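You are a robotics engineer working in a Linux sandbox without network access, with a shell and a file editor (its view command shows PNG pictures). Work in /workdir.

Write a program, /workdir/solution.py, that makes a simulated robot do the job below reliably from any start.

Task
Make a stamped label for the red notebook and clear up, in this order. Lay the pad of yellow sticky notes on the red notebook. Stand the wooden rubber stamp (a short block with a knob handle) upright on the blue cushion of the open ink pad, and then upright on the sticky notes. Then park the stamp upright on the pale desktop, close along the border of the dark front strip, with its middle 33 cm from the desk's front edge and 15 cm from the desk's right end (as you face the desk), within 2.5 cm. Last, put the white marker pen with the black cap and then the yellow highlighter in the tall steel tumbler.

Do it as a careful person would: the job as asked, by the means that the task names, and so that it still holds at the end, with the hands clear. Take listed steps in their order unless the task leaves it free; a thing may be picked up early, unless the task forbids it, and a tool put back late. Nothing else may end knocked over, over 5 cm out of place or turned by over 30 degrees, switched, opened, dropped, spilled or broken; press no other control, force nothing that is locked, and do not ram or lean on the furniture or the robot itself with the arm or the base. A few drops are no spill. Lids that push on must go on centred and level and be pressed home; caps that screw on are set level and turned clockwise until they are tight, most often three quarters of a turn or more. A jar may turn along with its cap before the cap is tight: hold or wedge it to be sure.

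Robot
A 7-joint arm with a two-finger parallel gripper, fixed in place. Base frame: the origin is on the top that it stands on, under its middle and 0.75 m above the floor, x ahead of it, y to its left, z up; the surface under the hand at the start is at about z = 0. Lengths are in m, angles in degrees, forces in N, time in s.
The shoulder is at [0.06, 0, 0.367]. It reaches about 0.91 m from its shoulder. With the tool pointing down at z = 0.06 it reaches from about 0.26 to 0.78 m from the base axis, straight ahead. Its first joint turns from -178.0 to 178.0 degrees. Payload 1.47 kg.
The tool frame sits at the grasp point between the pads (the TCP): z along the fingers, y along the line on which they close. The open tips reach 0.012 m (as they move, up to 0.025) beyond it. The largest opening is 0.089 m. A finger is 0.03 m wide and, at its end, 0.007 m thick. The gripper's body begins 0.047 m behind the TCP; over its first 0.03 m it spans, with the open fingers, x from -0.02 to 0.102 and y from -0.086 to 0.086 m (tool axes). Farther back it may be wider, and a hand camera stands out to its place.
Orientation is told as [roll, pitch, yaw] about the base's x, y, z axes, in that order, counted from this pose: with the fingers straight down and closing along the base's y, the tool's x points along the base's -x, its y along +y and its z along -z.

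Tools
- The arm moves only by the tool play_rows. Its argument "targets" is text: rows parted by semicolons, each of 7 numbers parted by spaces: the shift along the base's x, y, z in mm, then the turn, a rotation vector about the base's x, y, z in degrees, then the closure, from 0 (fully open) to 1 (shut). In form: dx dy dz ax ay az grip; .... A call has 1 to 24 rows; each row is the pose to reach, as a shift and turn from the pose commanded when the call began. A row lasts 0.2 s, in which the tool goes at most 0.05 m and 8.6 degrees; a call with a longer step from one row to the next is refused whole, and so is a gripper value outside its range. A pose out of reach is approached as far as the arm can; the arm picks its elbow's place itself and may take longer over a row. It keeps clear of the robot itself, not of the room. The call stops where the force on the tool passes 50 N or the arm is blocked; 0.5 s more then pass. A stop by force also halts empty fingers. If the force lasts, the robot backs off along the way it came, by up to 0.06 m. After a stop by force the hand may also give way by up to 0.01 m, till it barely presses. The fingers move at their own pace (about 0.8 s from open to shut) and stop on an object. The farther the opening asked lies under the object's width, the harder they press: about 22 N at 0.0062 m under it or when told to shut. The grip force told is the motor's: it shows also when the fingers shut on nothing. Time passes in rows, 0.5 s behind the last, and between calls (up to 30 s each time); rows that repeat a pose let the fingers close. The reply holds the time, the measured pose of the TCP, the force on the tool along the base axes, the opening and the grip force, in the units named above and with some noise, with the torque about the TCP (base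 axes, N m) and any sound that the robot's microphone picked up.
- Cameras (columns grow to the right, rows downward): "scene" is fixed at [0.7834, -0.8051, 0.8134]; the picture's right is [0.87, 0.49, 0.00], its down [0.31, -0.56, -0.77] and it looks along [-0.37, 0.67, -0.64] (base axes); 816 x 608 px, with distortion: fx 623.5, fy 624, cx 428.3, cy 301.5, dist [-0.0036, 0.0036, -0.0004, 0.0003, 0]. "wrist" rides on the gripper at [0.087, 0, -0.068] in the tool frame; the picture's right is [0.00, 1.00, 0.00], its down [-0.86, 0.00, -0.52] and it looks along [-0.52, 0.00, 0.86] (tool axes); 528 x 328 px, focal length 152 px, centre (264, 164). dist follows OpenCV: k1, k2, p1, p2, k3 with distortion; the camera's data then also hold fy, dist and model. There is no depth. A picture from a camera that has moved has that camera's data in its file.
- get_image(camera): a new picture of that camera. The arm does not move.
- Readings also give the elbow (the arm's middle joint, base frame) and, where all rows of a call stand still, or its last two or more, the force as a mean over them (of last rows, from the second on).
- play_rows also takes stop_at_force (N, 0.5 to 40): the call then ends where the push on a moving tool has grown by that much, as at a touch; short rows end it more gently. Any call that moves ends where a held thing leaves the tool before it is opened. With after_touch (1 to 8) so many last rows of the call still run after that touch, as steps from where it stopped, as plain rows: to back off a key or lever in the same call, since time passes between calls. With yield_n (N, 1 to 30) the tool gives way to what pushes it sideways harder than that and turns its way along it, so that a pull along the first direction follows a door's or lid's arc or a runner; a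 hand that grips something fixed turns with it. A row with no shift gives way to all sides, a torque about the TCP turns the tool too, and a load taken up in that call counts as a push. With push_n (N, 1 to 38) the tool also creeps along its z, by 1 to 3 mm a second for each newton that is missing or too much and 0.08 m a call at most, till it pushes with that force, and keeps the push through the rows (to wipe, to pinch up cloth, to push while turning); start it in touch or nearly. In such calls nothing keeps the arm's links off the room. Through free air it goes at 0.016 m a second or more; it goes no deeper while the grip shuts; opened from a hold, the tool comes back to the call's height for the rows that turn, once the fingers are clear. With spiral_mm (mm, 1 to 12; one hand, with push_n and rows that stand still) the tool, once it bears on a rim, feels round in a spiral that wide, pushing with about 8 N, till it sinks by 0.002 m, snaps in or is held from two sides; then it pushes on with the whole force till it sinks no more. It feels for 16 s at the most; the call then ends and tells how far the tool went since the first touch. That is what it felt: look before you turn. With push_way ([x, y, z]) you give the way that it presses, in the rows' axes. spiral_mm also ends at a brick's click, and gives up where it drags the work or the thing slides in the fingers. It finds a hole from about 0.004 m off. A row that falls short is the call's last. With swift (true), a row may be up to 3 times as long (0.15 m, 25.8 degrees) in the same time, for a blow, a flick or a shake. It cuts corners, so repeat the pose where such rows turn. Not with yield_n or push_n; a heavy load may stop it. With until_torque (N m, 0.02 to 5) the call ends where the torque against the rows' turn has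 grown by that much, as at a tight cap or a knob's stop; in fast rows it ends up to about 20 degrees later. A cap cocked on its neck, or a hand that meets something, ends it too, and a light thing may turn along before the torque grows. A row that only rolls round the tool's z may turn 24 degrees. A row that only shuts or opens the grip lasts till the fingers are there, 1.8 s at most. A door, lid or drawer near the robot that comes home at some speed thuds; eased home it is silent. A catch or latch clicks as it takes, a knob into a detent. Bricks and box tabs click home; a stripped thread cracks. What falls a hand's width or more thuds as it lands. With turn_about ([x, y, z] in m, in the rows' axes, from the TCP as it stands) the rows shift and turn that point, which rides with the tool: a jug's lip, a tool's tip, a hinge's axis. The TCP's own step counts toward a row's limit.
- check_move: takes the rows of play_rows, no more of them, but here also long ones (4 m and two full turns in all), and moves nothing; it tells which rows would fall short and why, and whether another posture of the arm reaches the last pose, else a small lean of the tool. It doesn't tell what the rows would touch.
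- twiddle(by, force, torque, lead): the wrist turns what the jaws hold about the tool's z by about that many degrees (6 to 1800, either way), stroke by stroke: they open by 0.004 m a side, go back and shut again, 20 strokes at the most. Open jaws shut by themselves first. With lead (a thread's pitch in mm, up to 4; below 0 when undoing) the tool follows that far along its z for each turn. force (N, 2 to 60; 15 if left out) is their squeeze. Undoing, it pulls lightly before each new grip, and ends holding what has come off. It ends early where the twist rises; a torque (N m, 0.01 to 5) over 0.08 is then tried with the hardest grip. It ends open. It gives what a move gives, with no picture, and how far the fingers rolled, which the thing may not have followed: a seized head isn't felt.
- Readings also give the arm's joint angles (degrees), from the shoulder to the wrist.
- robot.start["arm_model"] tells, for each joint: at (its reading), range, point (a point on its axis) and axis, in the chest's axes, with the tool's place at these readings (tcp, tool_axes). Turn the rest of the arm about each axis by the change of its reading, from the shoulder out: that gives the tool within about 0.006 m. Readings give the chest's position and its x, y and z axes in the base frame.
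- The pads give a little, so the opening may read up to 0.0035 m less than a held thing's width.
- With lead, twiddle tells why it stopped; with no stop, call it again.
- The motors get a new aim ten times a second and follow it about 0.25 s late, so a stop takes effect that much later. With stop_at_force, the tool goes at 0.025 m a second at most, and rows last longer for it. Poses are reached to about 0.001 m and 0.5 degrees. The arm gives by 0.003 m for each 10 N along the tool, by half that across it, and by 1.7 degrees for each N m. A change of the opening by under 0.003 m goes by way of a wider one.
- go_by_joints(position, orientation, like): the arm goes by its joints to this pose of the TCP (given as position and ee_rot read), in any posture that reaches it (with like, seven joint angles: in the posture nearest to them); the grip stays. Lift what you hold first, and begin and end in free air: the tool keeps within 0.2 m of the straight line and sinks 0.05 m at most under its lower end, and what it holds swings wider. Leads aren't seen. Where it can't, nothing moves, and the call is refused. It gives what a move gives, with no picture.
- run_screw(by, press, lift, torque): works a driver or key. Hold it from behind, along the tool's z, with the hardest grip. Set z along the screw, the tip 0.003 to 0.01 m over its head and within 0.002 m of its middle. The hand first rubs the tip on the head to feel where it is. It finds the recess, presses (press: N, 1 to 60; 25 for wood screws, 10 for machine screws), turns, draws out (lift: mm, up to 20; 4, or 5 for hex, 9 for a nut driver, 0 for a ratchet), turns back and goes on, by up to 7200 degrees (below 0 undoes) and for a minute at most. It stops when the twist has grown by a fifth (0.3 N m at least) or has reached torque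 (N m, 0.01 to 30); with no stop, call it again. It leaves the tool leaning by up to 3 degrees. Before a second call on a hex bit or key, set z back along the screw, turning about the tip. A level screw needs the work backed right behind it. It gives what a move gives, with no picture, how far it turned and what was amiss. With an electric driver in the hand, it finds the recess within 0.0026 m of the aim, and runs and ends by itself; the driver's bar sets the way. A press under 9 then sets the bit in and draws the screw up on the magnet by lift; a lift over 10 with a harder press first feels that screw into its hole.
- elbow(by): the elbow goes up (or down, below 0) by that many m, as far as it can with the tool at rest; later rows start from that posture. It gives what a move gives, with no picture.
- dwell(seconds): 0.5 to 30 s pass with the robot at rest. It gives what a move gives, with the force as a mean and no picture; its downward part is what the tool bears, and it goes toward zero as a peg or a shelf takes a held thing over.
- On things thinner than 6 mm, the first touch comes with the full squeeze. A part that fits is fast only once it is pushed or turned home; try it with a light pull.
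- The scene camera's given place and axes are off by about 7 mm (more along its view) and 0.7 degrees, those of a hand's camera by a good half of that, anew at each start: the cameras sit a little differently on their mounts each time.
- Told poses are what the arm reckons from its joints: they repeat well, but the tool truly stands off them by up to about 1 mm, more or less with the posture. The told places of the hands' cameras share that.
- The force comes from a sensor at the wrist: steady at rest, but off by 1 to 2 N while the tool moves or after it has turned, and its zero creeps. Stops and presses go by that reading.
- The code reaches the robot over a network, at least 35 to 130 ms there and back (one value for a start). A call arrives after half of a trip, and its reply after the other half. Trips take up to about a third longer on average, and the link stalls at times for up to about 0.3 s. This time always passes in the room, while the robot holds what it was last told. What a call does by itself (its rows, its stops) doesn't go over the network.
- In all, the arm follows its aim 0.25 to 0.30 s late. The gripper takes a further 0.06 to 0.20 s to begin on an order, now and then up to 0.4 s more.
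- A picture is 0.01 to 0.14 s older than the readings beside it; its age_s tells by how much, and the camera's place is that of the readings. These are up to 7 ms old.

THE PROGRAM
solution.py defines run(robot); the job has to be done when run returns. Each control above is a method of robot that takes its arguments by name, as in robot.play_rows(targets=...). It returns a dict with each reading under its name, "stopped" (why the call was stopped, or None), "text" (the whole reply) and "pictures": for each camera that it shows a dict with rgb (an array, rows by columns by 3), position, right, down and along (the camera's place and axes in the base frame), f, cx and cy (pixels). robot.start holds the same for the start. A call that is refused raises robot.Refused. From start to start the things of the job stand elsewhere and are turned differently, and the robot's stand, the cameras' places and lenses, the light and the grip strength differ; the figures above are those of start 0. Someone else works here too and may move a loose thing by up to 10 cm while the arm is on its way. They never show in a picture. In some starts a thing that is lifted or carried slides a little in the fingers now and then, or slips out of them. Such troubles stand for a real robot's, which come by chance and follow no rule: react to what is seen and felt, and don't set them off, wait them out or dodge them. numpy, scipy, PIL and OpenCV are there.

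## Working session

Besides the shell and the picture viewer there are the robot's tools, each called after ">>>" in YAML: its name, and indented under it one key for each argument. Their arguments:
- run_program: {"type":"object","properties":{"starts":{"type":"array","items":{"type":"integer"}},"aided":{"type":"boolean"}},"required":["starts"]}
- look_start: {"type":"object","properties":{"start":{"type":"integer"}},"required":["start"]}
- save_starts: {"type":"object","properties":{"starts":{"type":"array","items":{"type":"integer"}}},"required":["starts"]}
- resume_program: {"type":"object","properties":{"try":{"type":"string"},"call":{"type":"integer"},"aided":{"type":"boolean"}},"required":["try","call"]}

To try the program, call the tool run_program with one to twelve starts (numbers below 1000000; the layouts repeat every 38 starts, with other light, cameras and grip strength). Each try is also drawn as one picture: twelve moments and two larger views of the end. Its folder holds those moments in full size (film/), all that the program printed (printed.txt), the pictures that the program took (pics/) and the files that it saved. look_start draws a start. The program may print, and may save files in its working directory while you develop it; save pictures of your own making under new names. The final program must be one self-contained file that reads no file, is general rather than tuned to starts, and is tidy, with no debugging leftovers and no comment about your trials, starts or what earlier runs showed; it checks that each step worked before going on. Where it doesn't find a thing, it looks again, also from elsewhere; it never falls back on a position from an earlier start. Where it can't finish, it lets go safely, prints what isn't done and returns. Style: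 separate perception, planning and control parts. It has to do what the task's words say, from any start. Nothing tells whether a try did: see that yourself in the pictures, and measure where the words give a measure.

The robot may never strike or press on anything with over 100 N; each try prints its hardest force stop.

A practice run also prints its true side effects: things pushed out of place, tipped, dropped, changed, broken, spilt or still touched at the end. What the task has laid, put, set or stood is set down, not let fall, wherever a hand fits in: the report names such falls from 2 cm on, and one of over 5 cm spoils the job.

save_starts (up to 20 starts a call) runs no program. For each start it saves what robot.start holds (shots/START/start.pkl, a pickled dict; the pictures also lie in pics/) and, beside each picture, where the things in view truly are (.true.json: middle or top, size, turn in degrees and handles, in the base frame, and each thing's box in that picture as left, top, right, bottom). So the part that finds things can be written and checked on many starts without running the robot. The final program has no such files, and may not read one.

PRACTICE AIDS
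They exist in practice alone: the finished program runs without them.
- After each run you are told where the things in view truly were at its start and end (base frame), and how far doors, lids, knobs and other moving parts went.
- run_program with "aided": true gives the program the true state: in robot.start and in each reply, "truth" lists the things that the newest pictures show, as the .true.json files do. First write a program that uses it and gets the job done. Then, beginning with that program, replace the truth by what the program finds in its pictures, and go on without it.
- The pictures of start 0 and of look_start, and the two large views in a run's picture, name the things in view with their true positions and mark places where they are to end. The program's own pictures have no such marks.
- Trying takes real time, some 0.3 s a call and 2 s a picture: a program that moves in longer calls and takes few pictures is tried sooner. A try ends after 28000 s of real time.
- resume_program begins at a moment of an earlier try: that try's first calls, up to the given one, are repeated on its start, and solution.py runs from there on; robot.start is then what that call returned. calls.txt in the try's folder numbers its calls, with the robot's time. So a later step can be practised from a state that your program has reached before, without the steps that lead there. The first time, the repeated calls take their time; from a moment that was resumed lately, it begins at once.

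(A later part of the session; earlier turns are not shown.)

```bash
cd /workdir && cat src/c_plan.py src/d_control.py dev/spy.py dev/e3.py
```

```text
# =============================================================================
# Planning
# =============================================================================

@dataclass
class Load:
    """What rides on the wrist: the hand at some opening and maybe a thing in it."""
    opening: float
    name: str = None
    in_hand: np.ndarray = None

    def held_spheres(self):
        return carried(self.in_hand, thing_spheres(self.name))


@dataclass
class Station:
    """A working pose with its posture, and the pose close by from which it is entered."""
    tool: np.ndarray
    joints: np.ndarray
    hover: np.ndarray
    hover_joints: np.ndarray


def thing_prisms(name, place):
    """The obstacles that a thing makes."""
    length, width, height = SIZE[name]
    top = place[2, 3] + height
    if name == TUMBLER:
        return [Prism(place, (0, 0), width / 2, 0, top, TUMBLER_BORE)]
    if name == CUSHION:
        case = (length / 2 + 0.006, width / 2 + 0.006)
        return [Prism(place, case, 0, 0, top + 0.002), Prism(place @ pose((0, 0.072, 0)), case, 0, 0, 0.012)]
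    if name == NOTEBOOK:
        return [Prism(place, (length / 2 + 0.002, width / 2), 0, 0, top + 0.002)]
    spheres = carried(place, thing_spheres(name))
    frame = turn(Z, yaw_of(place))
    local = spheres[:, :3] @ frame[:3, :3]
    low, high = (local - spheres[:, 3:]).min(0), (local + spheres[:, 3:]).max(0)
    return [Prism(frame @ pose((low + high) / 2), tuple((high - low)[:2] / 2), 0, 0, high[2])]


def least_gap(spheres, prisms):
    gaps = [(prism.distance(spheres[..., :3]) - spheres[..., 3]).min(-1) for prism in prisms]
    return np.min(gaps, 0)


def mutual_gap(a, b):
    squares = (dot(a[..., :3], a[..., :3])[..., :, None] + dot(b[..., :3], b[..., :3])[..., None, :]
               - 2 * a[..., :3] @ np.swapaxes(b[..., :3], -1, -2))
    return (np.sqrt(np.maximum(squares, 0)) - a[..., :, None, 3] - b[..., None, :, 3]).min((-1, -2))


def shortfall(value, wanted):
    """Cost that is 0 from the wanted value on and 1 at zero."""
    return np.clip(1 - value / wanted, 0, None) ** 2


class Planner:
    """Rates poses and finds paths among the things that the world model knows.

    Gaps are told in four columns: to the desktop, from the hand to obstacles,
    from the held thing to obstacles, and from the arm to obstacles or itself.
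    """

    LEAST_GAPS = np.array([-0.001, 0.002, 0.001, 0.004])
    TRAVEL_GAPS = np.array([0.03, 0.02, 0.02, 0.015])
    SWIVELS = deg([0, -30, 30])
    JOINT_WEIGHTS = np.array([1.0, 1.5, 0.7, 1.0, 0.4, 0.6, 0.25])

    def __init__(self, arm, world):
        self.arm, self.world = arm, world
        self.random = np.random.default_rng(0)

    def obstacles(self, *ignored):
        prisms = STAND + self.world.desk.clutter()
        for name, place in self.world.places().items():
            if name not in ignored:
                prisms += thing_prisms(name, place)
        return prisms

    def _hand_gaps(self, tools, load, prisms):
        hand = carried(tools, hand_spheres(load.opening))
        floor = (hand[..., 2] - hand[..., 3]).min(-1)
        held_gap = np.ones_like(floor)
        if load.name:
            held = carried(tools, load.held_spheres())
            floor = np.minimum(floor, (held[..., 2] - held[..., 3]).min(-1))
            held_gap = least_gap(held, prisms)
        return np.stack([floor, least_gap(hand, prisms), held_gap], -1)

    def _arm_gap(self, frames, load, prisms):
        links = [carried(frames[..., k, :, :], spheres) for k, spheres in enumerate(LINK_SPHERES)]
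        hand = hand_spheres(load.opening)
        hand = hand[hand[:, 3] > 0.01]
        if load.name:
            hand = np.vstack([hand, load.held_spheres()])
        hand = carried(frames[..., 6, :, :], hand)
        moving = np.concatenate(links[1:], -2)
        return np.min([
            least_gap(moving, prisms), (moving[..., 2] - moving[..., 3]).min(-1),
            mutual_gap(np.concatenate(links[:3], -2), np.concatenate(links[4:] + [hand], -2)),
            mutual_gap(np.concatenate(links[3:5], -2), hand) + 0.005], 0)

    def gaps(self, joints, load, prisms):
        frames = self.arm.frames(joints)
        return np.concatenate([self._hand_gaps(frames[..., 6, :, :], load, prisms),
                               self._arm_gap(frames, load, prisms)[..., None]], -1)

    def rate(self, tools, load, prisms):
        """Best posture and its cost for each tool pose; the cost is inf where there is none."""
        joints, costs = np.full((len(tools), 7), np.nan), np.full(len(tools), np.inf)
        hand = self._hand_gaps(tools, load, prisms)
        free = np.flatnonzero((hand >= self.LEAST_GAPS[:3]).all(1))
        if not len(free):
            return joints, costs
        options, swivels = self.arm.postures(tools[free], self.SWIVELS)
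        valid = ~np.isnan(options[..., 0]) & (np.abs(swivels) < deg(70))
        angles = options[valid]
        gap = self._arm_gap(self.arm.frames(angles), load, prisms)
        cost = np.full(valid.shape, np.inf)
        cost[valid] = np.where(gap < self.LEAST_GAPS[3], np.inf, (
            3 * shortfall(gap, 0.05) + 3 * shortfall(self.arm.leeway(angles), deg(25))
            + 3 * shortfall(self.arm.bend(angles), deg(30)) + swivels[valid] ** 2
            + 2 * np.clip(np.abs(angles[:, 4]) - deg(80), 0, None)))
        joints[free] = options[np.arange(len(free)), cost.argmin(1)]
        costs[free] = cost.min(1) + 2 * shortfall(hand[free, 1:], 0.02).sum(1)
        return joints, costs

    def _keeps_clear(self, path, load, prisms, margins):
        """Whether a path keeps its margins; near its ends, the ends' own gaps are allowed."""
        gaps = self.gaps(path, load, prisms)
        places = self.arm.tool(path)[:, :3, 3]
        needed = np.broadcast_to(margins, gaps.shape)
        for end in (0, -1):
            away = np.linalg.norm(places - places[end], axis=1)[:, None]
            needed = np.minimum(needed, gaps[end] - 0.002 + 0.08 * away)
        return bool((gaps >= needed).all())

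    def line(self, joints, shift, load, prisms):
        """The posture after a straight shift of the tool, or None if that is barred."""
        start, path = self.arm.tool(joints), [joints]
        for part in np.linspace(0, 1, int(np.linalg.norm(shift) / 0.015) + 2)[1:]:
            step = self.arm.nearest(shifted(start, part * shift), path[-1])
            if step is None or np.abs(step - path[-1]).max() > deg(30) or self.arm.leeway(step) < deg(2):
                return None
            path.append(step)
        clear = ((self.gaps(path[-1], load, prisms) >= self.LEAST_GAPS).all()
                 and self._keeps_clear(np.array(path), load, prisms, self.LEAST_GAPS + 0.001))
        return path[-1] if clear else None

    def way_out(self, joints, shifts, load, prisms):
        """The first of some shifts that is free, with the posture after it; or None."""
        for shift in shifts:
            end = self.line(joints, shift, load, prisms)
            if end is not None:
                return shift, end
        return None

    def _leg_is_free(self, start, end, load, prisms):
        path = np.linspace(start, end, int(np.abs((end - start) * self.JOINT_WEIGHTS).max() / deg(1.2)) + 3)
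        if load.name:
            inside = self.world.desk.inset(self.arm.tool(path)[:, :3, 3])
            if inside.min() < min(0.06, inside[0], inside[-1]) - 0.02:
                return False
        return self._keeps_clear(path, load, prisms, self.TRAVEL_GAPS)

    def _detours(self, start, goal):
        """Postures above both ends and on the way between them."""
        postures = []
        for joints in (start, goal, (start + goal) / 2):
            tool = self.arm.tool(joints)
            out = heading(self.arm.outward(tool[:3, 3]))
            reach = (tool[:3, 3] - self.arm.shoulder) @ out
            for rise, draw in itertools.product((0.05, 0.12, 0.22), (0, 0.5)):
                postures.append(self.arm.nearest(shifted(tool, rise * Z + draw * (0.5 - reach) * out), joints))
            for height in (0.3, 0.45):
                place = (self.arm.shoulder + 0.45 * out) * (1, 1, 0) + height * Z
                ready = self.arm.postures(tool_pose(place, bearing(out))[None], np.zeros(1))[0][0, 0]
                postures.append(np.append(ready[:6], joints[6]))
        return [p for p in postures if p is not None and not np.isnan(p).any()]

    def route(self, start, goal, load, prisms):
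        """Postures that lead from start to goal by straight joint moves, or None."""
        if self._leg_is_free(start, goal, load, prisms):
            return [goal]
        nodes, tested = [start, goal], {(0, 1): False}
        extra = self._detours(start, goal)
        for _ in range(3):
            nodes += [p for p in extra if self.arm.leeway(p) > deg(3)
                      and (self.gaps(p, load, prisms) >= self.TRAVEL_GAPS).all()]
            chain = self._shortest_chain(np.array(nodes), tested, load, prisms)
            if chain:
                return chain
            picks = self.random.integers(len(nodes), size=(40, 2))
            extra = np.array(nodes)[picks].mean(1) + self.random.normal(0, deg(14), (40, 7))
        return None

    def _shortest_chain(self, nodes, tested, load, prisms):
        """Lazy roadmap search from node 0 to node 1: legs are tested only when they are used."""
        lengths = np.linalg.norm((nodes[:, None] - nodes) * self.JOINT_WEIGHTS, axis=-1) + 0.25
        while True:
            for (a, b), free in tested.items():
                if not free:
                    lengths[a, b] = lengths[b, a] = np.inf
            total, before = dijkstra(lengths, indices=0, return_predecessors=True)
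            if np.isinf(total[1]):
                return None
            chain = [1]
            while chain[0] != 0:
                chain.insert(0, before[chain[0]])
            for leg in (tuple(sorted(pair)) for pair in zip(chain, chain[1:])):
                if leg not in tested:
                    tested[leg] = self._leg_is_free(nodes[leg[0]], nodes[leg[1]], load, prisms)
                if not tested[leg]:
                    break
            else:
                return list(nodes[chain[1:]])


# =============================================================================
# Control
# =============================================================================

class Controller:
    """Makes the robot's calls and keeps its latest readings."""

    TOOL_DOWN = np.diag([-1.0, 1.0, -1.0])
    MOST_ROWS = 24

    def __init__(self, robot, arm):
        self.robot, self.arm = robot, arm
        self.readings = robot.start
        self.aim = self.tool
        self.closure = 1 - min(self.opening / FULL_OPENING, 1)

    @property
    def tool(self):
        turned = Rotation.from_euler("xyz", self.readings["ee_rot"], degrees=True).as_matrix()
        return pose(self.readings["position"], turned @ self.TOOL_DOWN)

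    @property
    def joints(self):
        return deg(self.readings["joint angles"])

    @property
    def opening(self):
        return self.readings["finger_gap"]

    def _settle(self, reply, target):
        """Takes in a reply; tells whether the tool came to its target."""
        self.readings = reply
        distance, angle = pose_gap(self.tool, target)
        arrived = not reply["stopped"] and distance < 0.004 and angle < deg(2)
        self.aim = target if arrived else self.tool
        return arrived

    def _rows(self, targets):
        rows = []
        for target in targets:
            shift = 1000 * (target[:3, 3] - self.aim[:3, 3])
            spin = Rotation.from_matrix(target[:3, :3] @ self.aim[:3, :3].T).as_rotvec(degrees=True)
            rows.append(" ".join(f"{value:.3f}" for value in (*shift, *spin, self.closure)))
        return "; ".join(rows)

    def slide(self, target, step=0.025, touch=None):
        """Moves the tool in a straight line; tells whether it arrived.

        With touch, the move ends where the push on the tool has grown by that force.
        """
        start = self.aim
        distance, angle = pose_gap(start, target)
        count = int(max(distance / step, angle / deg(6))) + 1
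        spin = Rotation.from_matrix(target[:3, :3] @ start[:3, :3].T).as_rotvec()
        targets = [pose(start[:3, 3] + part * (target[:3, 3] - start[:3, 3]),
                        Rotation.from_rotvec(part * spin).as_matrix() @ start[:3, :3])
                   for part in np.linspace(0, 1, count + 1)[1:]]
        options = {"stop_at_force": touch} if touch else {}
        for first in range(0, count, self.MOST_ROWS):
            batch = targets[first:first + self.MOST_ROWS]
            if not self._settle(self.robot.play_rows(targets=self._rows(batch), **options), batch[-1]):
                return False
        return True

    def swing(self, joints):
        """Moves by the joints to a posture; tells whether the tool arrived."""
        target = self.arm.tool(joints)
        angles = Rotation.from_matrix(target[:3, :3] @ self.TOOL_DOWN).as_euler("xyz", degrees=True)
        try:
            reply = self.robot.go_by_joints(position=target[:3, 3].tolist(), orientation=angles.tolist(),
                                            like=np.degrees(joints).tolist())
        except self.robot.Refused:
            return False
        return self._settle(reply, target)

    def set_opening(self, opening):
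        self.closure = float(np.clip(1 - opening / FULL_OPENING, 0, 1))
        self._settle(self.robot.play_rows(targets=self._rows([self.aim])), self.aim)

    def picture(self, camera):
        return self.robot.get_image(camera=camera)["pictures"][camera]


class Spy:
    """Development only: logs the calls."""
    def __init__(s, robot):
        s._r = robot; s.start = robot.start; s.Refused = robot.Refused; s.log = []; s.truth = {}; s.watch=None; s.last=robot.start
        s._truth(robot.start); s.log.append(('start', {}, robot.start)); s.n=0
    def _truth(s, r):
        for t in r.get('truth') or []: s.truth[t['name']] = t
    def __getattr__(s, name):
        f = getattr(s._r, name)
        def call(**kw):
            s.n+=1
            try: r = f(**kw)
            except s.Refused as e:
                print('   #%d REFUSED'%s.n, name, str(e)[:200], {k:np.round(v,3).tolist() for k,v in kw.items() if k!='targets'}); raise
            s._truth(r); s.log.append((name, kw, r))
            if 'position' in r:
                s.last=r
                std={'stopped','text','time_s','position','ee_rot','force','wrist_torque','finger_gap','grasp_force','joint angles','elbow','chest position','chest axes','truth','pictures',"joints allow a turn about the tool's z of"}
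                x = {k:v for k,v in r.items() if k not in std}
                dq = ' dq%.0f'%np.abs(np.array(kw['like'])-r['joint angles']).max() if 'like' in kw else ''
                w=''
                if s.watch in s.truth and r.get('truth'):
                    t=s.truth[s.watch]; R=Rotation.from_euler('xyz',r['ee_rot'],degrees=True).as_matrix()@np.diag([-1.,1,-1])
                    w=' | %s y%.0f t%s in %s'%(t['centre'],t['yaw'],t['tilt'],np.round(1000*R.T@(np.array(t['centre'])-r['position'])).astype(int).tolist())
                print('   #%d %s t%.1f p%s F%s g%.1f/%.0f q%s%s %s %s%s' % (s.n,name[:4], r['time_s'], np.round(np.array(r['position'])*1000).astype(int).tolist(), r['force'], r['finger_gap']*1000, r['grasp_force'], np.round(r['joint angles']).astype(int).tolist(), dq, r['stopped'] or '', x or '', w))
            return r
        return call
    def dump(s):
        import pickle
        pickle.dump(s.log, open('log.pkl', 'wb'))

class Desk0:
    def __init__(s,yaw): s.f=turn(Z,yaw)
    def clutter(s): return [Prism(s.f@pose((0,.66,0)),(2,.5),0,0,.05)]
    def inset(s,p): return (p@s.f[:3,:3])[...,1]+.4
class World0:
    def __init__(s,spy): s.spy=spy; s.desk=Desk0(deg(spy.truth[STAMP]['yaw']))
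    def places(s):
        o={}
        for n,t in s.spy.truth.items():
            if n in SIZE:
                c=np.array(t.get('centre') or t['top'])
                z=c[2] if n in PENS else (0 if n==CUSHION else t['foot_top_z'][0])
                o[n]=level_pose(c[0],c[1],z,deg(t['yaw']))
        return o
def run(robot):
    robot=Spy(robot); arm=Arm(robot.start); C=Controller(robot,arm); W=World0(robot); P=Planner(arm,W)
    def goto(tool,load,ign=()):
        q,c=P.rate(tool[None],load,P.obstacles(*ign)); assert np.isfinite(c[0])
        for w in P.route(C.joints,q[0],load,P.obstacles(*ign)): print('swing',C.swing(w))
    # pens: marker dropped from high, highlighter low
    for name,end,h in ((MARKER,-1,.20),(HIGHLIGHTER,1,.165)):
        robot.watch=name
        p=W.places()[name]; L=SIZE[name][0]
        g=p@pose((end*(L/2-.02),0,0)); t=deg(45)
        T=tool_pose(g[:3,3],yaw_of(p)+(np.pi if end>0 else 0),t); T=T@pose((.015,0,-fingertip(.017))); T=shifted(T,(0,0,.001-g[2,3]))
        C.set_opening(.04); H=T@pose((0,0,-.07)); goto(H,Load(.04)); C.picture('wrist')
        C.slide(T,touch=6); C.set_opening(0); load=Load(.017,name,np.linalg.inv(T)@p)
        C.slide(shifted(T,.05*Z)); C.picture('wrist')
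        tp=W.places()[TUMBLER][:3,3]
        R=tool_pose((0,0,0),0,t)@load.in_hand
        T2=tool_pose((0,0,0),deg(90),t,np.pi); c=(T2@np.linalg.inv(T)@g)[:3,3]; T2=shifted(T2,tp+h*Z-c)
        goto(shifted(T2,(.30-h)*Z),load,[name]); C.picture('wrist'); C.picture('scene')
        C.slide(T2,touch=4); C.picture('wrist'); C.picture('scene'); C.set_opening(.026); C.slide(shifted(T2,.06*Z)); 
        goto(tool_pose(tp+[-.04,0,.22],0),Load(.03),[name]); C.picture('wrist')
    # drag the notes
    robot.watch=NOTES; p=W.places()[NOTES]; az=arm.outward(p[:3,3]); C.set_opening(0)
    T=tool_pose(p[:3,3]+[0,0,.036],az,deg(45)); goto(shifted(T,.04*Z),Load(0.),PENS); C.slide(shifted(T,.006*Z)); C.slide(shifted(T,-.006*Z),step=.0015,touch=3); C.slide(shifted(C.aim,-.0015*Z))
    C.slide(shifted(C.aim,-.05*heading(az)),step=.008); C.slide(shifted(C.aim,.05*Z)); C.set_opening(.089)
    p=W.places()[NOTES]; az=yaw_of(p)+np.pi; t=deg(45)
    T=tool_pose(p[:3,3]-.026*heading(az)+Z*(.0012+fingertip(.076)*np.cos(t)+.015*np.sin(t)),az,t); goto(T@pose((0,0,-.07)),Load(.089),PENS); C.picture('wrist')
    C.slide(T,touch=6); C.set_opening(0); load=Load(.076,NOTES,np.linalg.inv(T)@p); C.slide(shifted(T,.05*Z)); C.picture('wrist')
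    G=W.places()[NOTEBOOK]@pose((0,0,.013)); G=level_pose(*G[:3,3],yaw_of(p)); T2=G@np.linalg.inv(load.in_hand)
    goto(shifted(T2,.05*Z),load,PENS+(NOTES,)); C.picture('wrist'); C.slide(shifted(T2,.006*Z)); C.slide(shifted(T2,-.006*Z),step=.0015,touch=3); C.set_opening(.089); C.slide(C.aim@pose((0,0,-.07))); C.picture('wrist')
    robot.watch=STAMP
    for tilt,G in ((30,level_pose(.713,.104,.014,deg(30))),(30,level_pose(.453,-.243,.023,0)),(45,level_pose(.75,-.07,0,0))):
        p=W.places()[STAMP]; T=tool_pose(p[:3,3]+KNOB_HEIGHT*Z,yaw_of(p),deg(tilt))@pose((0,0,-.008))
        C.set_opening(.065); goto(T@pose((0,0,-.07)),Load(.065),PENS); C.picture('wrist'); C.slide(T,touch=6); C.set_opening(0); load=Load(.03,STAMP,np.linalg.inv(T)@p)
        C.slide(shifted(T,.05*Z)); C.picture('wrist'); T2=G@np.linalg.inv(load.in_hand)
        goto(shifted(T2,.05*Z),load,PENS+(STAMP,)); C.picture('wrist'); C.slide(shifted(T2,.006*Z)); C.slide(shifted(T2,-.006*Z),step=.0015,touch=3); C.set_opening(.065); C.slide(C.aim@pose((0,0,-.07))); C.picture('wrist')
    robot.dump()
```

View /workdir/start0/pics/000_scene.png

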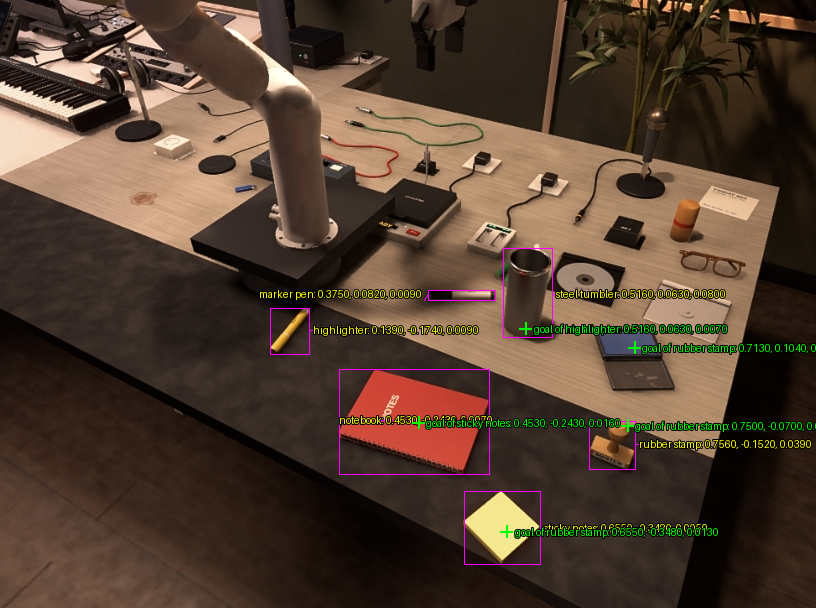

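```bash
cd /workdir && cat shots/0/pics/000_scene.true.json | head -c 3500; echo; cat dev/tab.py; python dev/tab.py
```

```text
{"time_s": 0.0, "things": [{"name": "sticky notes", "centre": [0.655, -0.348, 0.005], "size": [0.076, 0.076, 0.01], "yaw": 160.0, "tilt": 0, "foot_top_z": [0.0, 0.01], "box": [464, 491, 540, 564]}, {"name": "notebook", "centre": [0.453, -0.243, 0.007], "size": [0.155, 0.21, 0.013], "yaw": 99.0, "tilt": 0, "foot_top_z": [0.0, 0.013], "box": [339, 369, 489, 474]}, {"name": "rubber stamp", "centre": [0.756, -0.152, 0.039], "size": [0.062, 0.03, 0.078], "yaw": 0.0, "tilt": 0, "foot_top_z": [0.0, 0.078], "box": [589, 421, 635, 469]}, {"name": "ink pad", "top": [0.713, 0.104, 0.014], "size": [0.096, 0.058], "yaw": -150.0}, {"name": "marker pen", "centre": [0.375, 0.082, 0.009], "size": [0.135, 0.02, 0.018], "yaw": -151.0, "tilt": 0, "foot_top_z": [0.0, 0.018], "box": [428, 290, 495, 300]}, {"name": "steel tumbler", "centre": [0.516, 0.063, 0.08], "size": [0.074, 0.072, 0.16], "yaw": 106.0, "tilt": 0, "foot_top_z": [0.0, 0.16], "box": [503, 248, 552, 337]}, {"name": "highlighter", "centre": [0.139, -0.174, 0.009], "size": [0.122, 0.017, 0.017], "yaw": -82.0, "tilt": 0, "foot_top_z": [0.0, 0.017], "box": [270, 308, 309, 354]}]}
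import pickle,json,numpy as np
for s in range(40):
    d=pickle.load(open(f'shots/{s}/start.pkl','rb'))
    T={}
    for c in ('scene','wrist'):
        for t in json.load(open(f'shots/{s}/pics/000_{c}.true.json'))['things']:
            T.setdefault(t['name'],t).setdefault('seen',[]).append(c[0])
    p=d['pictures']['scene']
    print(s,'tcp',d['position'],d['ee_rot'],'cam',p['position'],p['rgb'].shape,p['f'],d['pictures']['wrist']['f'])
    print('    ',' | '.join(f"{n[:6]} {(t.get('centre') or t.get('top'))} {t.get('yaw',0):.0f} {''.join(t['seen'])}" for n,t in sorted(T.items())))
0 tcp [0.2984, 0.1166, 0.4693] [0.0, -0.1, 0.1] cam [ 0.7834 -0.8051  0.8134] (608, 816, 3) 623.5 152.2
     highli [0.139, -0.174, 0.009] -82 sw | ink pa [0.713, 0.104, 0.014] -150 sw | marker [0.375, 0.082, 0.009] -151 sw | notebo [0.453, -0.243, 0.007] 99 sw | rubber [0.756, -0.152, 0.039] 0 sw | steel  [0.516, 0.063, 0.08] 106 sw | sticky [0.655, -0.348, 0.005] 160 sw
1 tcp [0.4235, 0.2748, 0.4754] [0.0, 0.0, 0.0] cam [ 0.2506 -0.658   0.8783] (608, 816, 3) 691.9 152.2
     highli [0.293, -0.232, 0.009] 83 sw | ink pa [0.697, 0.11, 0.014] -123 sw | marker [0.559, 0.094, 0.009] 55 sw | notebo [0.58, -0.176, 0.007] 32 sw | rubber [0.838, -0.18, 0.039] 0 sw | steel  [0.378, 0.123, 0.08] 113 sw | sticky [0.614, -0.363, 0.005] 169 sw
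2 tcp [0.4484, -0.1142, 0.4059] [0.0, 0.0, 0.1] cam [ 0.5149 -0.6771  0.9887] (608, 816, 3) 611.7 152.2
     highli [0.159, -0.222, 0.009] 71 sw | ink pa [0.649, 0.071, 0.014] -109 sw | marker [0.378, 0.079, 0.009] 113 sw | notebo [0.486, -0.223, 0.007] -63 sw | rubber [0.844, -0.247, 0.039] 0 sw | steel  [0.524, -0.026, 0.08] 124 sw | sticky [0.871, -0.123, 0.005] 9 sw
3 tcp [0.3791, -0.3126, 0.4468] [0.0, 0.0, -0.1] cam [0.7071 0.5606 0.8548] (608, 816, 3) 628.4 152.2
     desk r [0.1, 0.02, 0.0] 0 sw | highli [0.233, -0.301, 0.009] 132 sw | ink pa [0.693, 0.027, 0.014] -3 sw | marker [0.273, 0.06, 0.009] 151 sw | notebo [0.556, -0.139, 0.007] -115 sw | rubber [0.752, -0.175, 0.039] 0 sw | steel  [0.506, 0.037, 0.08] -104 sw | sticky [0.888, -0.133, 0.005] -98 sw
4 tcp [0.3462, 0.2334, 0.411] [0.0, -0.2, 0.1] cam [1.0121 0.3994 0.8596] (608, 816, 3) 569.0 152.2
     batter [0.45, 0.289, 0.012] 0 sw | desk r [0.15, 0.02, 0.0] 0 sw | disc w [0.294, 0.2, 0.032] 0 sw | disc w [0.24, 0.286, 0.022] 0 sw | disc w [0.24, 0.293, 0.048] 0 sw | highli [0.201, -0.196, 0.009] 89 sw | ink pa [0.853, 0.09, 0.014] -114 sw | left c [0.432, 0.306, 0.02] 0 sw | marker [0.313, 0.088, 0.009] -140 sw | notebo [0.536, -0.168, 0.007] -135 sw | rechar [0.517, 0.199, 0.007] -6 ssww | right  [0.468, 0.306, 0.02] 0 sw | rubber [0.688, -0.333, 0.039] 0 sw | steel  [0.618, 0.112, 0.08] -120 sw | sticky [0.73, -0.114, 0.005] 157 sw
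5 tcp [0.3467, 0.1477, 0.3833] [0.0, -0.1, 0.0] cam [ 1.1333 -0.037   0.8978] (608, 816, 3) 575.4 152.2
     batter [0.45, 0.289, 0.012] 0 sw | desk r [0.15, 0.02, 0.0] 0 sw | disc w [0.294, 0.2, 0.032] 0 sw | disc w [0.24, 0.286, 0.022] 0 sw | disc w [0.24, 0.293, 0.048] 0 sw | highli [0.325, -0.083, 0.009] -10 sw | ink pa [0.873, 0.07, 0.014] 82 sw | left c [0.432, 0.306, 0.02] 0 sw | marker [0.442, -0.014, 0.009] 179 sw | notebo [0.571, -0.221, 0.007] -162 sw | rechar [0.517, 0.199, 0.007] -6 ssww | right  [0.468, 0.306, 0.02] 0 sw | rubber [0.776, -0.262, 0.039] 0 sw | steel  [0.577, 0.017, 0.08] 97 sw | sticky [0.742, -0.35, 0.005] -91 sw
6 tcp [0.4499, -0.1225, 0.4715] [0.0, 0.0, 0.0] cam [0.0931 0.4292 0.9969] (608, 816, 3) 819.4 152.2
     highli [0.278, -0.16, 0.009] 96 sw | ink pa [0.609, 0.074, 0.014] -164 sw | marker [0.231, -0.015, 0.009] 64 sw | notebo [0.642, -0.182, 0.007] 174 sw | rubber [0.783, -0.077, 0.039] 0 sw | steel  [0.337, 0.128, 0.08] 37 sw | sticky [0.84, -0.233, 0.005] -35 sw
7 tcp [0.3763, -0.1097, 0.4356] [0.0, -0.1, -0.1] cam [ 0.0494 -0.6459  0.8812] (608, 816, 3) 834.0 152.2
     highli [0.32, -0.203, 0.009] -121 sw | ink pa [0.789, 0.107, 0.014] 114 sw | marker [0.433, 0.017, 0.009] -27 sw | notebo [0.45, -0.2, 0.007] 0 sw | rubber [0.75, -0.078, 0.039] 0 sw | steel  [0.248, 0.098, 0.08] -46 sw | sticky [0.754, -0.308, 0.005] -128 sw
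8 tcp [0.4169, 0.0089, 0.4768] [-0.1, -0.1, 0.0] cam [0.7586 0.5158 0.7576] (608, 816, 3) 757.2 152.2
     desk r [0.1, 0.02, 0.0] 0 sw | highli [0.304, 0.091, 0.009] 157 sw | ink pa [0.623, 0.02, 0.014] -84 sw | marker [0.342, -0.015, 0.009] -140 sw | notebo [0.562, -0.339, 0.007] 89 sw | rubber [0.655, -0.09, 0.039] 0 sw | steel  [0.496, 0.079, 0.08] 106 sw | sticky [0.599, -0.182, 0.005] 0 sw
9 tcp [0.3772, -0.0923, 0.4791] [0.0, 0.0, 0.0] cam [ 0.667  -0.7897  0.928 ] (608, 816, 3) 648.3 152.2
     desk r [0.2, 0.02, 0.0] 0 sw | highli [0.588, -0.161, 0.009] -41 sw | ink pa [0.769, 0.009, 0.014] 109 sw | marker [0.254, -0.047, 0.009] 35 sw | notebo [0.622, -0.32, 0.007] -82 sw | rubber [0.957, -0.023, 0.039] 0 sw | steel  [0.443, 0.112, 0.08] 32 sw | sticky [0.82, -0.206, 0.005] -128 sw
10 tcp [0.318, -0.0377, 0.4777] [0.0, 0.0, 0.0] cam [ 1.1463 -0.5603  0.698 ] (608, 816, 3) 551.2 152.2
     desk r [0.1, 0.02, 0.0] 0 sw | highli [0.428, -0.009, 0.009] -3 sw | ink pa [0.689, 0.094, 0.014] -135 sw | marker [0.205, -0.085, 0.009] 173 sw | notebo [0.476, -0.148, 0.007] -74 sw | rubber [0.871, -0.23, 0.039] 0 sw | steel  [0.452, 0.098, 0.08] 97 sw | sticky [0.805, -0.359, 0.005] -90 sw
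11 tcp [0.4116, -0.1293, 0.3947] [0.0, 0.0, 0.0] cam [ 0.0938 -0.6519  0.93  ] (608, 816, 3) 623.7 152.2
     highli [0.233, -0.047, 0.009] -40 sw | ink pa [0.727, 0.06, 0.014] 21 sw | marker [0.484, -0.074, 0.009] -35 sw | notebo [0.418, -0.323, 0.007] 79 sw | rubber [0.616, -0.021, 0.039] 0 sw | steel  [0.233, 0.078, 0.08] -92 sw | sticky [0.821, -0.36, 0.005] -127 sw
12 tcp [0.2993, -0.3486, 0.4459] [-0.1, 0.0, 0.0] cam [ 0.8688 -0.6656  0.718 ] (608, 816, 3) 726.6 152.2
     highli [0.091, -0.21, 0.009] -152 sw | ink pa [0.64, 0.076, 0.014] 169 sw | marker [0.262, 0.003, 0.009] -8 sw | notebo [0.458, -0.158, 0.007] -178 sw | rubber [0.7, -0.126, 0.039] 0 sw | steel  [0.321, 0.138, 0.08] 140 sw | sticky [0.602, -0.358, 0.005] 177 sw
13 tcp [0.3264, -0.2233, 0.4465] [0.1, 0.0, 0.0] cam [ 0.8613 -0.6461  0.8638] (608, 816, 3) 717.9 152.2
     desk r [0.1, 0.02, 0.0] 0 sw | highli [0.227, -0.057, 0.009] -58 sw | ink pa [0.814, 0.04, 0.014] 46 sw | marker [0.25, 0.114, 0.009] 165 sw | notebo [0.501, -0.139, 0.007] -52 sw | rubber [0.689, -0.168, 0.039] 0 sw | steel  [0.546, 0.077, 0.08] -42 sw | sticky [0.856, -0.221, 0.005] -175 sw
14 tcp [0.3853, 0.0713, 0.3762] [0.0, 0.0, 0.0] cam [ 0.1374 -0.8523  0.7239] (608, 816, 3) 725.4 152.2
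     batter [0.4, 0.289, 0.012] 0 sw | disc w [0.244, 0.2, 0.032] 0 sw | disc w [0.19, 0.293, 0.048] 0 sw | highli [0.25, -0.361, 0.009] 175 sw | ink pa [0.621, -0.045, 0.014] -85 sw | left c [0.382, 0.306, 0.02] 0 sw | marker [0.222, 0.099, 0.009] -4 sw | notebo [0.486, -0.261, 0.007] 133 sw | rechar [0.467, 0.199, 0.007] -6 ssswww | right  [0.418, 0.306, 0.02] 0 sw | rubber [0.843, -0.119, 0.039] 0 sw | steel  [0.637, 0.127, 0.08] -35 sw | sticky [0.772, -0.213, 0.005] 65 sw
15 tcp [0.3265, -0.1645, 0.4529] [0.0, 0.1, 0.0] cam [ 0.9798 -0.6198  0.8394] (608, 816, 3) 700.1 152.2
     desk r [0.1, 0.02, 0.0] 0 sw | highli [0.247, -0.228, 0.009] -79 sw | ink pa [0.8, 0.035, 0.014] 89 sw | marker [0.396, 0.113, 0.009] -177 sw | notebo [0.571, -0.195, 0.007] -171 sw | rubber [0.836, -0.26, 0.039] 0 sw | steel  [0.505, -0.013, 0.08] 115 sw | sticky [0.889, -0.098, 0.005] -21 sw
16 tcp [0.3997, 0.2584, 0.3814] [0.0, 0.0, 0.0] cam [1.0682 0.1892 0.8759] (608, 816, 3) 562.7 152.2
     batter [0.4, 0.289, 0.012] 0 sw | desk r [0.1, 0.02, 0.0] 0 sw | disc w [0.244, 0.2, 0.032] 0 sw | disc w [0.19, 0.293, 0.048] 0 sw | highli [0.215, 0.074, 0.009] -119 sw | ink pa [0.836, 0.08, 0.014] 107 sw | marker [0.391, 0.048, 0.009] -81 sw | notebo [0.484, -0.155, 0.007] 74 sw | rechar [0.467, 0.199, 0.007] -6 sssswwww | right  [0.418, 0.306, 0.02] 0 sw | rubber [0.842, -0.096, 0.039] 0 sw | steel  [0.593, 0.073, 0.08] -48 sw | sticky [0.822, -0.29, 0.005] -37 sw
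17 tcp [0.4213, -0.1336, 0.4802] [0.0, 0.0, 0.0] cam [ 0.8303 -0.7181  0.9178] (608, 816, 3) 755.7 152.2
     desk r [0.1, 0.02, 0.0] 0 sw | highli [0.169, -0.156, 0.009] 150 sw | ink pa [0.64, 0.002, 0.014] -29 sw | marker [0.339, -0.006, 0.009] 46 sw | notebo [0.458, -0.24, 0.007] 169 sw | rubber [0.798, -0.009, 0.039] 0 sw | steel  [0.457, 0.064, 0.08] -25 sw | sticky [0.865, -0.235, 0.005] 97 sw
18 tcp [0.4327, 0.0856, 0.4632] [0.0, 0.1, 0.0] cam [0.0659 0.5543 0.7787] (608, 816, 3) 834.0 152.2
     highli [0.409, -0.159, 0.009] -49 sw | ink pa [0.61, 0.061, 0.014] -37 sw | marker [0.238, -0.036, 0.009] 65 sw | notebo [0.342, -0.339, 0.007] -86 sw | rubber [0.516, -0.172, 0.039] 0 sw | steel  [0.34, 0.117, 0.08] 86 sw | sticky [0.855, -0.275, 0.005] -66 sw
19 tcp [0.3521, -0.1189, 0.4648] [-0.1, 0.0, 0.2] cam [0.1146 0.6461 0.7514] (608, 816, 3) 672.0 152.2
     desk r [0.2, 0.02, 0.0] 0 sw | highli [0.224, -0.008, 0.009] 23 sw | ink pa [0.81, 0.102, 0.014] -95 sw | marker [0.424, 0.113, 0.009] -116 sw | notebo [0.58, -0.285, 0.007] -57 sw | rubber [0.67, 0.06, 0.039] 0 sw | steel  [0.361, -0.056, 0.08] -174 sw | sticky [0.791, -0.31, 0.005] 10 sw
20 tcp [0.4211, -0.1113, 0.4359] [0.1, 0.0, 0.1] cam [ 0.5758 -0.5893  0.9608] (608, 816, 3) 669.1 152.2
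     highli [0.281, -0.285, 0.009] -73 sw | ink pa [0.662, 0.048, 0.014] 19 sw | marker [0.383, 0.123, 0.009] 119 sw | notebo [0.433, -0.191, 0.007] -177 sw | rubber [0.669, -0.051, 0.039] 0 sw | steel  [0.503, 0.05, 0.08] -119 sw | sticky [0.816, -0.144, 0.005] -108 sw
21 tcp [0.2161, -0.2847, 0.3756] [0.1, -0.1, -0.1] cam [ 0.4736 -0.8668  0.7153] (608, 816, 3) 667.3 152.2
     highli [0.23, -0.179, 0.009] 4 sw | ink pa [0.63, 0.088, 0.014] -71 sw | marker [0.253, 0.068, 0.009] 113 sw | notebo [0.424, -0.242, 0.007] 168 sw | rubber [0.643, -0.184, 0.039] 0 sw | steel  [0.471, 0.026, 0.08] -100 sw | sticky [0.827, -0.091, 0.005] 174 sw
22 tcp [-0.0218, -0.4594, 0.3748] [-0.1, 0.1, 0.0] cam [ 0.3176 -1.098   0.8639] (608, 816, 3) 563.5 152.2
     highli [-0.168, -0.331, 0.009] -83 sw | ink pa [0.476, -0.413, 0.014] -109 sw | marker [0.124, -0.081, 0.009] 48 sw | notebo [0.156, -0.392, 0.007] -13 sw | rubber [0.359, -0.288, 0.039] -45 sw | steel  [0.24, -0.17, 0.08] -42 sw | sticky [0.309, -0.752, 0.005] 24 sw
23 tcp [0.2972, -0.2348, 0.4711] [0.1, 0.1, 0.1] cam [ 1.1467 -0.0436  0.8551] (608, 816, 3) 581.2 152.2
     desk r [0.1, 0.02, 0.0] 0 sw | highli [0.239, -0.01, 0.009] 126 sw | ink pa [0.736, 0.109, 0.014] -121 sw | marker [0.532, -0.008, 0.009] -103 sw | notebo [0.335, -0.194, 0.007] -86 sw | rubber [0.622, -0.347, 0.039] 0 sw | steel  [0.309, 0.12, 0.08] 93 sw | sticky [0.776, -0.353, 0.005] 158 sw
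24 tcp [0.2546, -0.3312, 0.4423] [0.0, -0.1, 0.1] cam [ 0.7989 -0.8201  0.8495] (608, 816, 3) 682.3 152.2
     desk r [0.1, 0.02, 0.0] 0 sw | highli [0.126, -0.282, 0.009] 6 sw | ink pa [0.7, 0.053, 0.014] 7 sw | marker [0.352, -0.018, 0.009] 161 sw | notebo [0.487, -0.297, 0.007] -164 sw | rubber [0.719, -0.16, 0.039] 0 sw | steel  [0.287, 0.093, 0.08] 162 sw | sticky [0.872, -0.21, 0.005] -56 sw
25 tcp [0.4223, -0.1988, 0.3877] [0.0, 0.0, -0.1] cam [ 1.1055 -0.288   0.719 ] (608, 816, 3) 722.6 152.2
     desk r [0.1, 0.02, 0.0] 0 sw | highli [0.263, 0.063, 0.009] 75 sw | ink pa [0.591, 0.06, 0.014] -74 sw | marker [0.367, -0.039, 0.009] -3 sw | notebo [0.463, -0.218, 0.007] 163 sw | rubber [0.664, -0.12, 0.039] 0 sw | steel  [0.35, 0.074, 0.08] -105 sw | sticky [0.668, -0.287, 0.005] 66 sw
26 tcp [0.3907, 0.032, 0.4094] [0.0, 0.0, -0.1] cam [ 0.6471 -0.689   0.9297] (608, 816, 3) 663.8 152.2
     desk r [0.1, 0.02, 0.0] 0 sw | disc w [0.244, 0.2, 0.032] 0 sw | highli [0.286, -0.26, 0.009] 8 sw | ink pa [0.632, 0.04, 0.014] 29 sw | marker [0.216, -0.081, 0.009] 25 sw | notebo [0.485, -0.121, 0.007] 94 sw | rechar [0.488, 0.184, 0.007] 5 ssww | rubber [0.825, -0.076, 0.039] 0 sw | steel  [0.308, 0.066, 0.08] -117 sw | sticky [0.798, -0.339, 0.005] 167 sw
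27 tcp [0.3343, 0.2063, 0.4559] [-0.1, 0.0, 0.0] cam [ 0.7377 -0.7589  0.8642] (608, 816, 3) 608.0 152.2
     desk r [0.1, 0.02, 0.0] 0 sw | disc w [0.244, 0.2, 0.032] 0 sw | disc w [0.19, 0.293, 0.048] 0 sw | highli [0.491, -0.077, 0.009] 150 sw | ink pa [0.825, 0.042, 0.014] 81 sw | marker [0.182, 0.042, 0.009] 139 sw | notebo [0.533, -0.301, 0.007] 134 sw | rubber [0.629, 0.007, 0.039] 0 sw | steel  [0.394, 0.039, 0.08] -80 sw | sticky [0.783, -0.298, 0.005] -32 sw
28 tcp [0.3856, -0.07, 0.4055] [0.1, 0.0, -0.2] cam [-0.1851  0.7925  0.7076] (608, 816, 3) 834.0 152.2
     highli [0.346, -0.074, 0.009] 132 sw | ink pa [0.442, 0.491, 0.014] 113 sw | marker [0.261, 0.354, 0.009] -141 sw | notebo [0.511, 0.138, 0.007] -122 sw | rubber [0.743, 0.324, 0.039] 45 sw | steel  [0.315, 0.223, 0.08] 171 sw | sticky [0.767, 0.44, 0.005] 4 sw
29 tcp [0.3467, 0.1481, 0.3875] [-0.1, 0.0, 0.0] cam [0.9118 0.4652 0.739 ] (608, 816, 3) 711.7 152.2
     batter [0.4, 0.289, 0.012] 0 sw | desk r [0.1, 0.02, 0.0] 0 sw | disc w [0.244, 0.2, 0.032] 0 sw | disc w [0.19, 0.293, 0.048] 0 sw | highli [0.349, -0.373, 0.009] -18 sw | ink pa [0.657, 0.082, 0.014] -174 sw | left c [0.382, 0.306, 0.02] 0 sw | marker [0.244, -0.087, 0.009] 98 sw | notebo [0.47, -0.091, 0.007] -94 sw | rechar [0.467, 0.199, 0.007] -6 ssswww | right  [0.418, 0.306, 0.02] 0 sw | rubber [0.891, -0.158, 0.039] 0 sw | steel  [0.365, 0.104, 0.08] 150 sw | sticky [0.741, -0.318, 0.005] 91 sw
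30 tcp [0.3738, 0.1163, 0.3731] [0.0, 0.0, 0.0] cam [ 0.9136 -0.6472  0.7345] (608, 816, 3) 670.2 152.2
     batter [0.35, 0.289, 0.012] 0 sw | disc w [0.194, 0.2, 0.032] 0 sw | disc w [0.14, 0.293, 0.048] 0 sw | highli [0.327, -0.329, 0.009] 137 sw | ink pa [0.697, 0.111, 0.014] 170 sw | left c [0.332, 0.306, 0.02] 0 sw | marker [0.316, 0.086, 0.009] -128 sw | notebo [0.512, -0.157, 0.007] 24 sw | rechar [0.417, 0.199, 0.007] -6 sssswwww | right  [0.368, 0.306, 0.02] 0 sw | rubber [0.673, -0.07, 0.039] 0 sw | steel  [0.496, 0.05, 0.08] -173 sw | sticky [0.775, -0.236, 0.005] 23 sw
31 tcp [0.3394, -0.1897, 0.4786] [0.0, 0.0, 0.0] cam [0.6045 0.4657 0.9166] (608, 816, 3) 717.4 152.2
     desk r [0.15, 0.02, 0.0] 0 sw | highli [0.253, -0.281, 0.009] -126 sw | ink pa [0.682, 0.054, 0.014] 169 sw | marker [0.395, -0.071, 0.009] -91 sw | notebo [0.408, -0.306, 0.007] 179 sw | rubber [0.799, 0.06, 0.039] 0 sw | steel  [0.504, 0.018, 0.08] -27 sw | sticky [0.575, -0.214, 0.005] 170 sw
32 tcp [0.3661, 0.1647, 0.4611] [0.0, 0.0, 0.0] cam [ 1.0579 -0.1135  0.8811] (608, 816, 3) 579.0 152.2
     highli [0.336, -0.35, 0.009] 100 sw | ink pa [0.643, 0.109, 0.014] 134 sw | marker [0.219, 0.036, 0.009] -30 sw | notebo [0.474, -0.189, 0.007] -2 sw | rubber [0.648, -0.281, 0.039] 0 sw | steel  [0.453, 0.093, 0.08] 152 sw | sticky [0.779, -0.204, 0.005] 105 sw
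33 tcp [0.3047, -0.3961, 0.4451] [0.0, 0.0, 0.0] cam [1.0848 0.0249 0.9243] (608, 816, 3) 580.9 152.2
     desk r [0.1, 0.02, 0.0] 0 sw | highli [0.26, 0.099, 0.009] 79 sw | ink pa [0.756, 0.055, 0.014] -57 sw | marker [0.327, -0.044, 0.009] -58 sw | notebo [0.506, -0.277, 0.007] -153 sw | rubber [0.635, -0.118, 0.039] 0 sw | steel  [0.515, -0.057, 0.08] -10 sw | sticky [0.839, -0.277, 0.005] 23 sw
34 tcp [0.2046, -0.3196, 0.4015] [0.0, 0.0, 0.0] cam [-0.6391 -0.8389  1.0339] (608, 816, 3) 834.0 152.2
     desk r [0.12, -0.092, 0.0] -45 sw | highli [0.22, -0.146, 0.009] 62 sw | ink pa [0.592, -0.486, 0.014] 26 sw | marker [0.357, -0.237, 0.009] 165 sw | notebo [0.19, -0.565, 0.007] -108 sw | rubber [0.481, -0.525, 0.039] -45 sw | steel  [0.323, -0.391, 0.08] -123 sw | sticky [0.492, -0.69, 0.005] 62 sw
35 tcp [0.3698, 0.1278, 0.3938] [0.0, 0.0, 0.0] cam [-0.0888 -0.5868  0.8465] (608, 816, 3) 656.0 152.2
     batter [0.4, 0.289, 0.012] 0 sw | disc w [0.244, 0.2, 0.032] 0 sw | disc w [0.19, 0.293, 0.048] 0 sw | highli [0.245, -0.188, 0.009] -107 sw | ink pa [0.712, 0.038, 0.014] -36 sw | left c [0.382, 0.306, 0.02] 0 sw | marker [0.22, 0.015, 0.009] -118 sw | notebo [0.478, -0.155, 0.007] -13 sw | rechar [0.467, 0.199, 0.007] -6 sssswwww | right  [0.418, 0.306, 0.02] 0 sw | rubber [0.499, -0.001, 0.039] 0 sw | steel  [0.366, 0.116, 0.08] 88 sw | sticky [0.758, -0.342, 0.005] -65 sw
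36 tcp [0.2286, 0.3215, 0.3907] [-0.1, -0.1, -0.2] cam [ 0.9457 -0.3051  0.7744] (608, 816, 3) 747.5 152.2
     batter [0.079, 0.487, 0.012] 45 sw | disc w [0.031, 0.314, 0.032] 0 sw | highli [0.159, 0.166, 0.009] 59 sw | ink pa [0.479, 0.568, 0.014] 98 sw | left c [0.054, 0.486, 0.02] 0 sw | marker [0.359, 0.343, 0.009] -13 sw | notebo [0.497, 0.125, 0.007] -3 sw | rechar [0.189, 0.471, 0.007] 39 ssswww | right  [0.079, 0.512, 0.02] 0 sw | rubber [0.715, 0.275, 0.039] 45 sw | steel  [0.274, 0.162, 0.08] -132 sw | sticky [0.786, 0.426, 0.005] 115 sw
37 tcp [0.3658, 0.1395, 0.4036] [0.0, 0.0, 0.0] cam [ 0.6515 -0.7578  0.8741] (608, 816, 3) 639.8 152.2
     batter [0.3, 0.289, 0.012] 0 sw | black  [0.53, 0.26, 0.009] 0 sw | disc w [0.144, 0.2, 0.032] 0 sw | highli [0.183, -0.019, 0.009] -96 sw | ink pa [0.635, 0.114, 0.014] 101 sw | left c [0.282, 0.306, 0.02] 0 sw | marker [0.379, -0.068, 0.009] 179 sw | notebo [0.372, -0.288, 0.007] 139 sw | rechar [0.388, 0.184, 0.007] 5 sssswwww | right  [0.318, 0.306, 0.02] 0 sw | rubber [0.608, -0.193, 0.039] 0 sw | steel  [0.558, -0.05, 0.08] -20 sw | sticky [0.799, -0.343, 0.005] -113 sw
38 tcp [0.3044, 0.1019, 0.4777] [0.0, 0.0, -0.1] cam [ 0.7692 -0.6542  0.9705] (608, 816, 3) 615.1 152.2
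     highli [0.139, -0.174, 0.009] -82 sw | ink pa [0.713, 0.104, 0.014] -150 sw | marker [0.375, 0.082, 0.009] -151 sw | notebo [0.453, -0.243, 0.007] 99 sw | rubber [0.756, -0.152, 0.039] 0 sw | steel  [0.516, 0.063, 0.08] 106 sw | sticky [0.655, -0.348, 0.005] 160 sw
39 tcp [0.3632, -0.167, 0.4808] [-0.1, -0.1, 0.0] cam [ 0.8316 -0.7757  0.7446] (608, 816, 3) 685.1 152.2
     desk r [0.1, 0.02, 0.0] 0 sw | highli [0.293, -0.232, 0.009] 83 sw | ink pa [0.697, 0.11, 0.014] -123 sw | marker [0.559, 0.094, 0.009] 55 sw | notebo [0.58, -0.176, 0.007] 32 sw | rubber [0.838, -0.18, 0.039] 0 sw | steel  [0.378, 0.123, 0.08] 113 sw | sticky [0.614, -0.363, 0.005] 169 sw
```

```bash
cd /workdir && sed -i 's/((MARKER,-1,.20),(HIGHLIGHTER,1,.165))/((MARKER,1,.20),(HIGHLIGHTER,1,.165))/' dev/e3.py && cat src/a_head.py src/c_plan.py src/d_control.py dev/spy.py dev/e3.py > solution.py
```

```text
(no output)
```

>>> run_program:
  starts: [0]
  aided: true

```text
start 0: the program crashed; ended at 1 s after 1 calls; force stops 0; side effects: none; picture: runs/007_start0/film.png
truly, at the start (base frame, m): sticky notes middle [0.655, -0.348, 0.005], turned 160.0 degrees; notebook middle [0.453, -0.243, 0.007], turned 99.0 degrees; rubber stamp middle [0.756, -0.152, 0.039], turned 0.0 degrees; ink pad top [0.713, 0.104, 0.014], turned -150.0 degrees; marker pen middle [0.375, 0.082, 0.009], turned -151.0 degrees; steel tumbler middle [0.516, 0.063, 0.08], turned 106.0 degrees; highlighter middle [0.139, -0.174, 0.009], turned -82.0 degrees
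truly, at the end (base frame, m): sticky notes middle [0.655, -0.348, 0.005], turned 160.0 degrees; notebook middle [0.453, -0.243, 0.007], turned 99.0 degrees; rubber stamp middle [0.756, -0.152, 0.039], turned 0.0 degrees; ink pad top [0.713, 0.104, 0.014], turned -150.0 degrees; marker pen middle [0.375, 0.082, 0.009], turned -151.0 degrees; steel tumbler middle [0.516, 0.063, 0.08], turned 106.0 degrees; highlighter middle [0.139, -0.174, 0.009], turned -82.0 degrees
   #1 play t1.2 p[298, 117, 469] F[-0.1, 0.1, 0.0] g40.4/0 q[59, -44, -20, 127, -14, 95, -136]  {'mean force': [0.01, 0.06, 0.02]} | [0.375, 0.082, 0.009] y-151 t0 in [-76, -35, 460]
Traceback (most recent call last):
  File "solution.py", line 688, in run
    C.set_opening(.04); H=T@pose((0,0,-.07)); goto(H,Load(.04)); C.picture('wrist')
                                              ~~~~^^^^^^^^^^^^^
  File "solution.py", line 680, in goto
    q,c=P.rate(tool[None],load,P.obstacles(*ign)); assert np.isfinite(c[0])
                                                          ~~~~~~~~~~~^^^^^^
AssertionError
```

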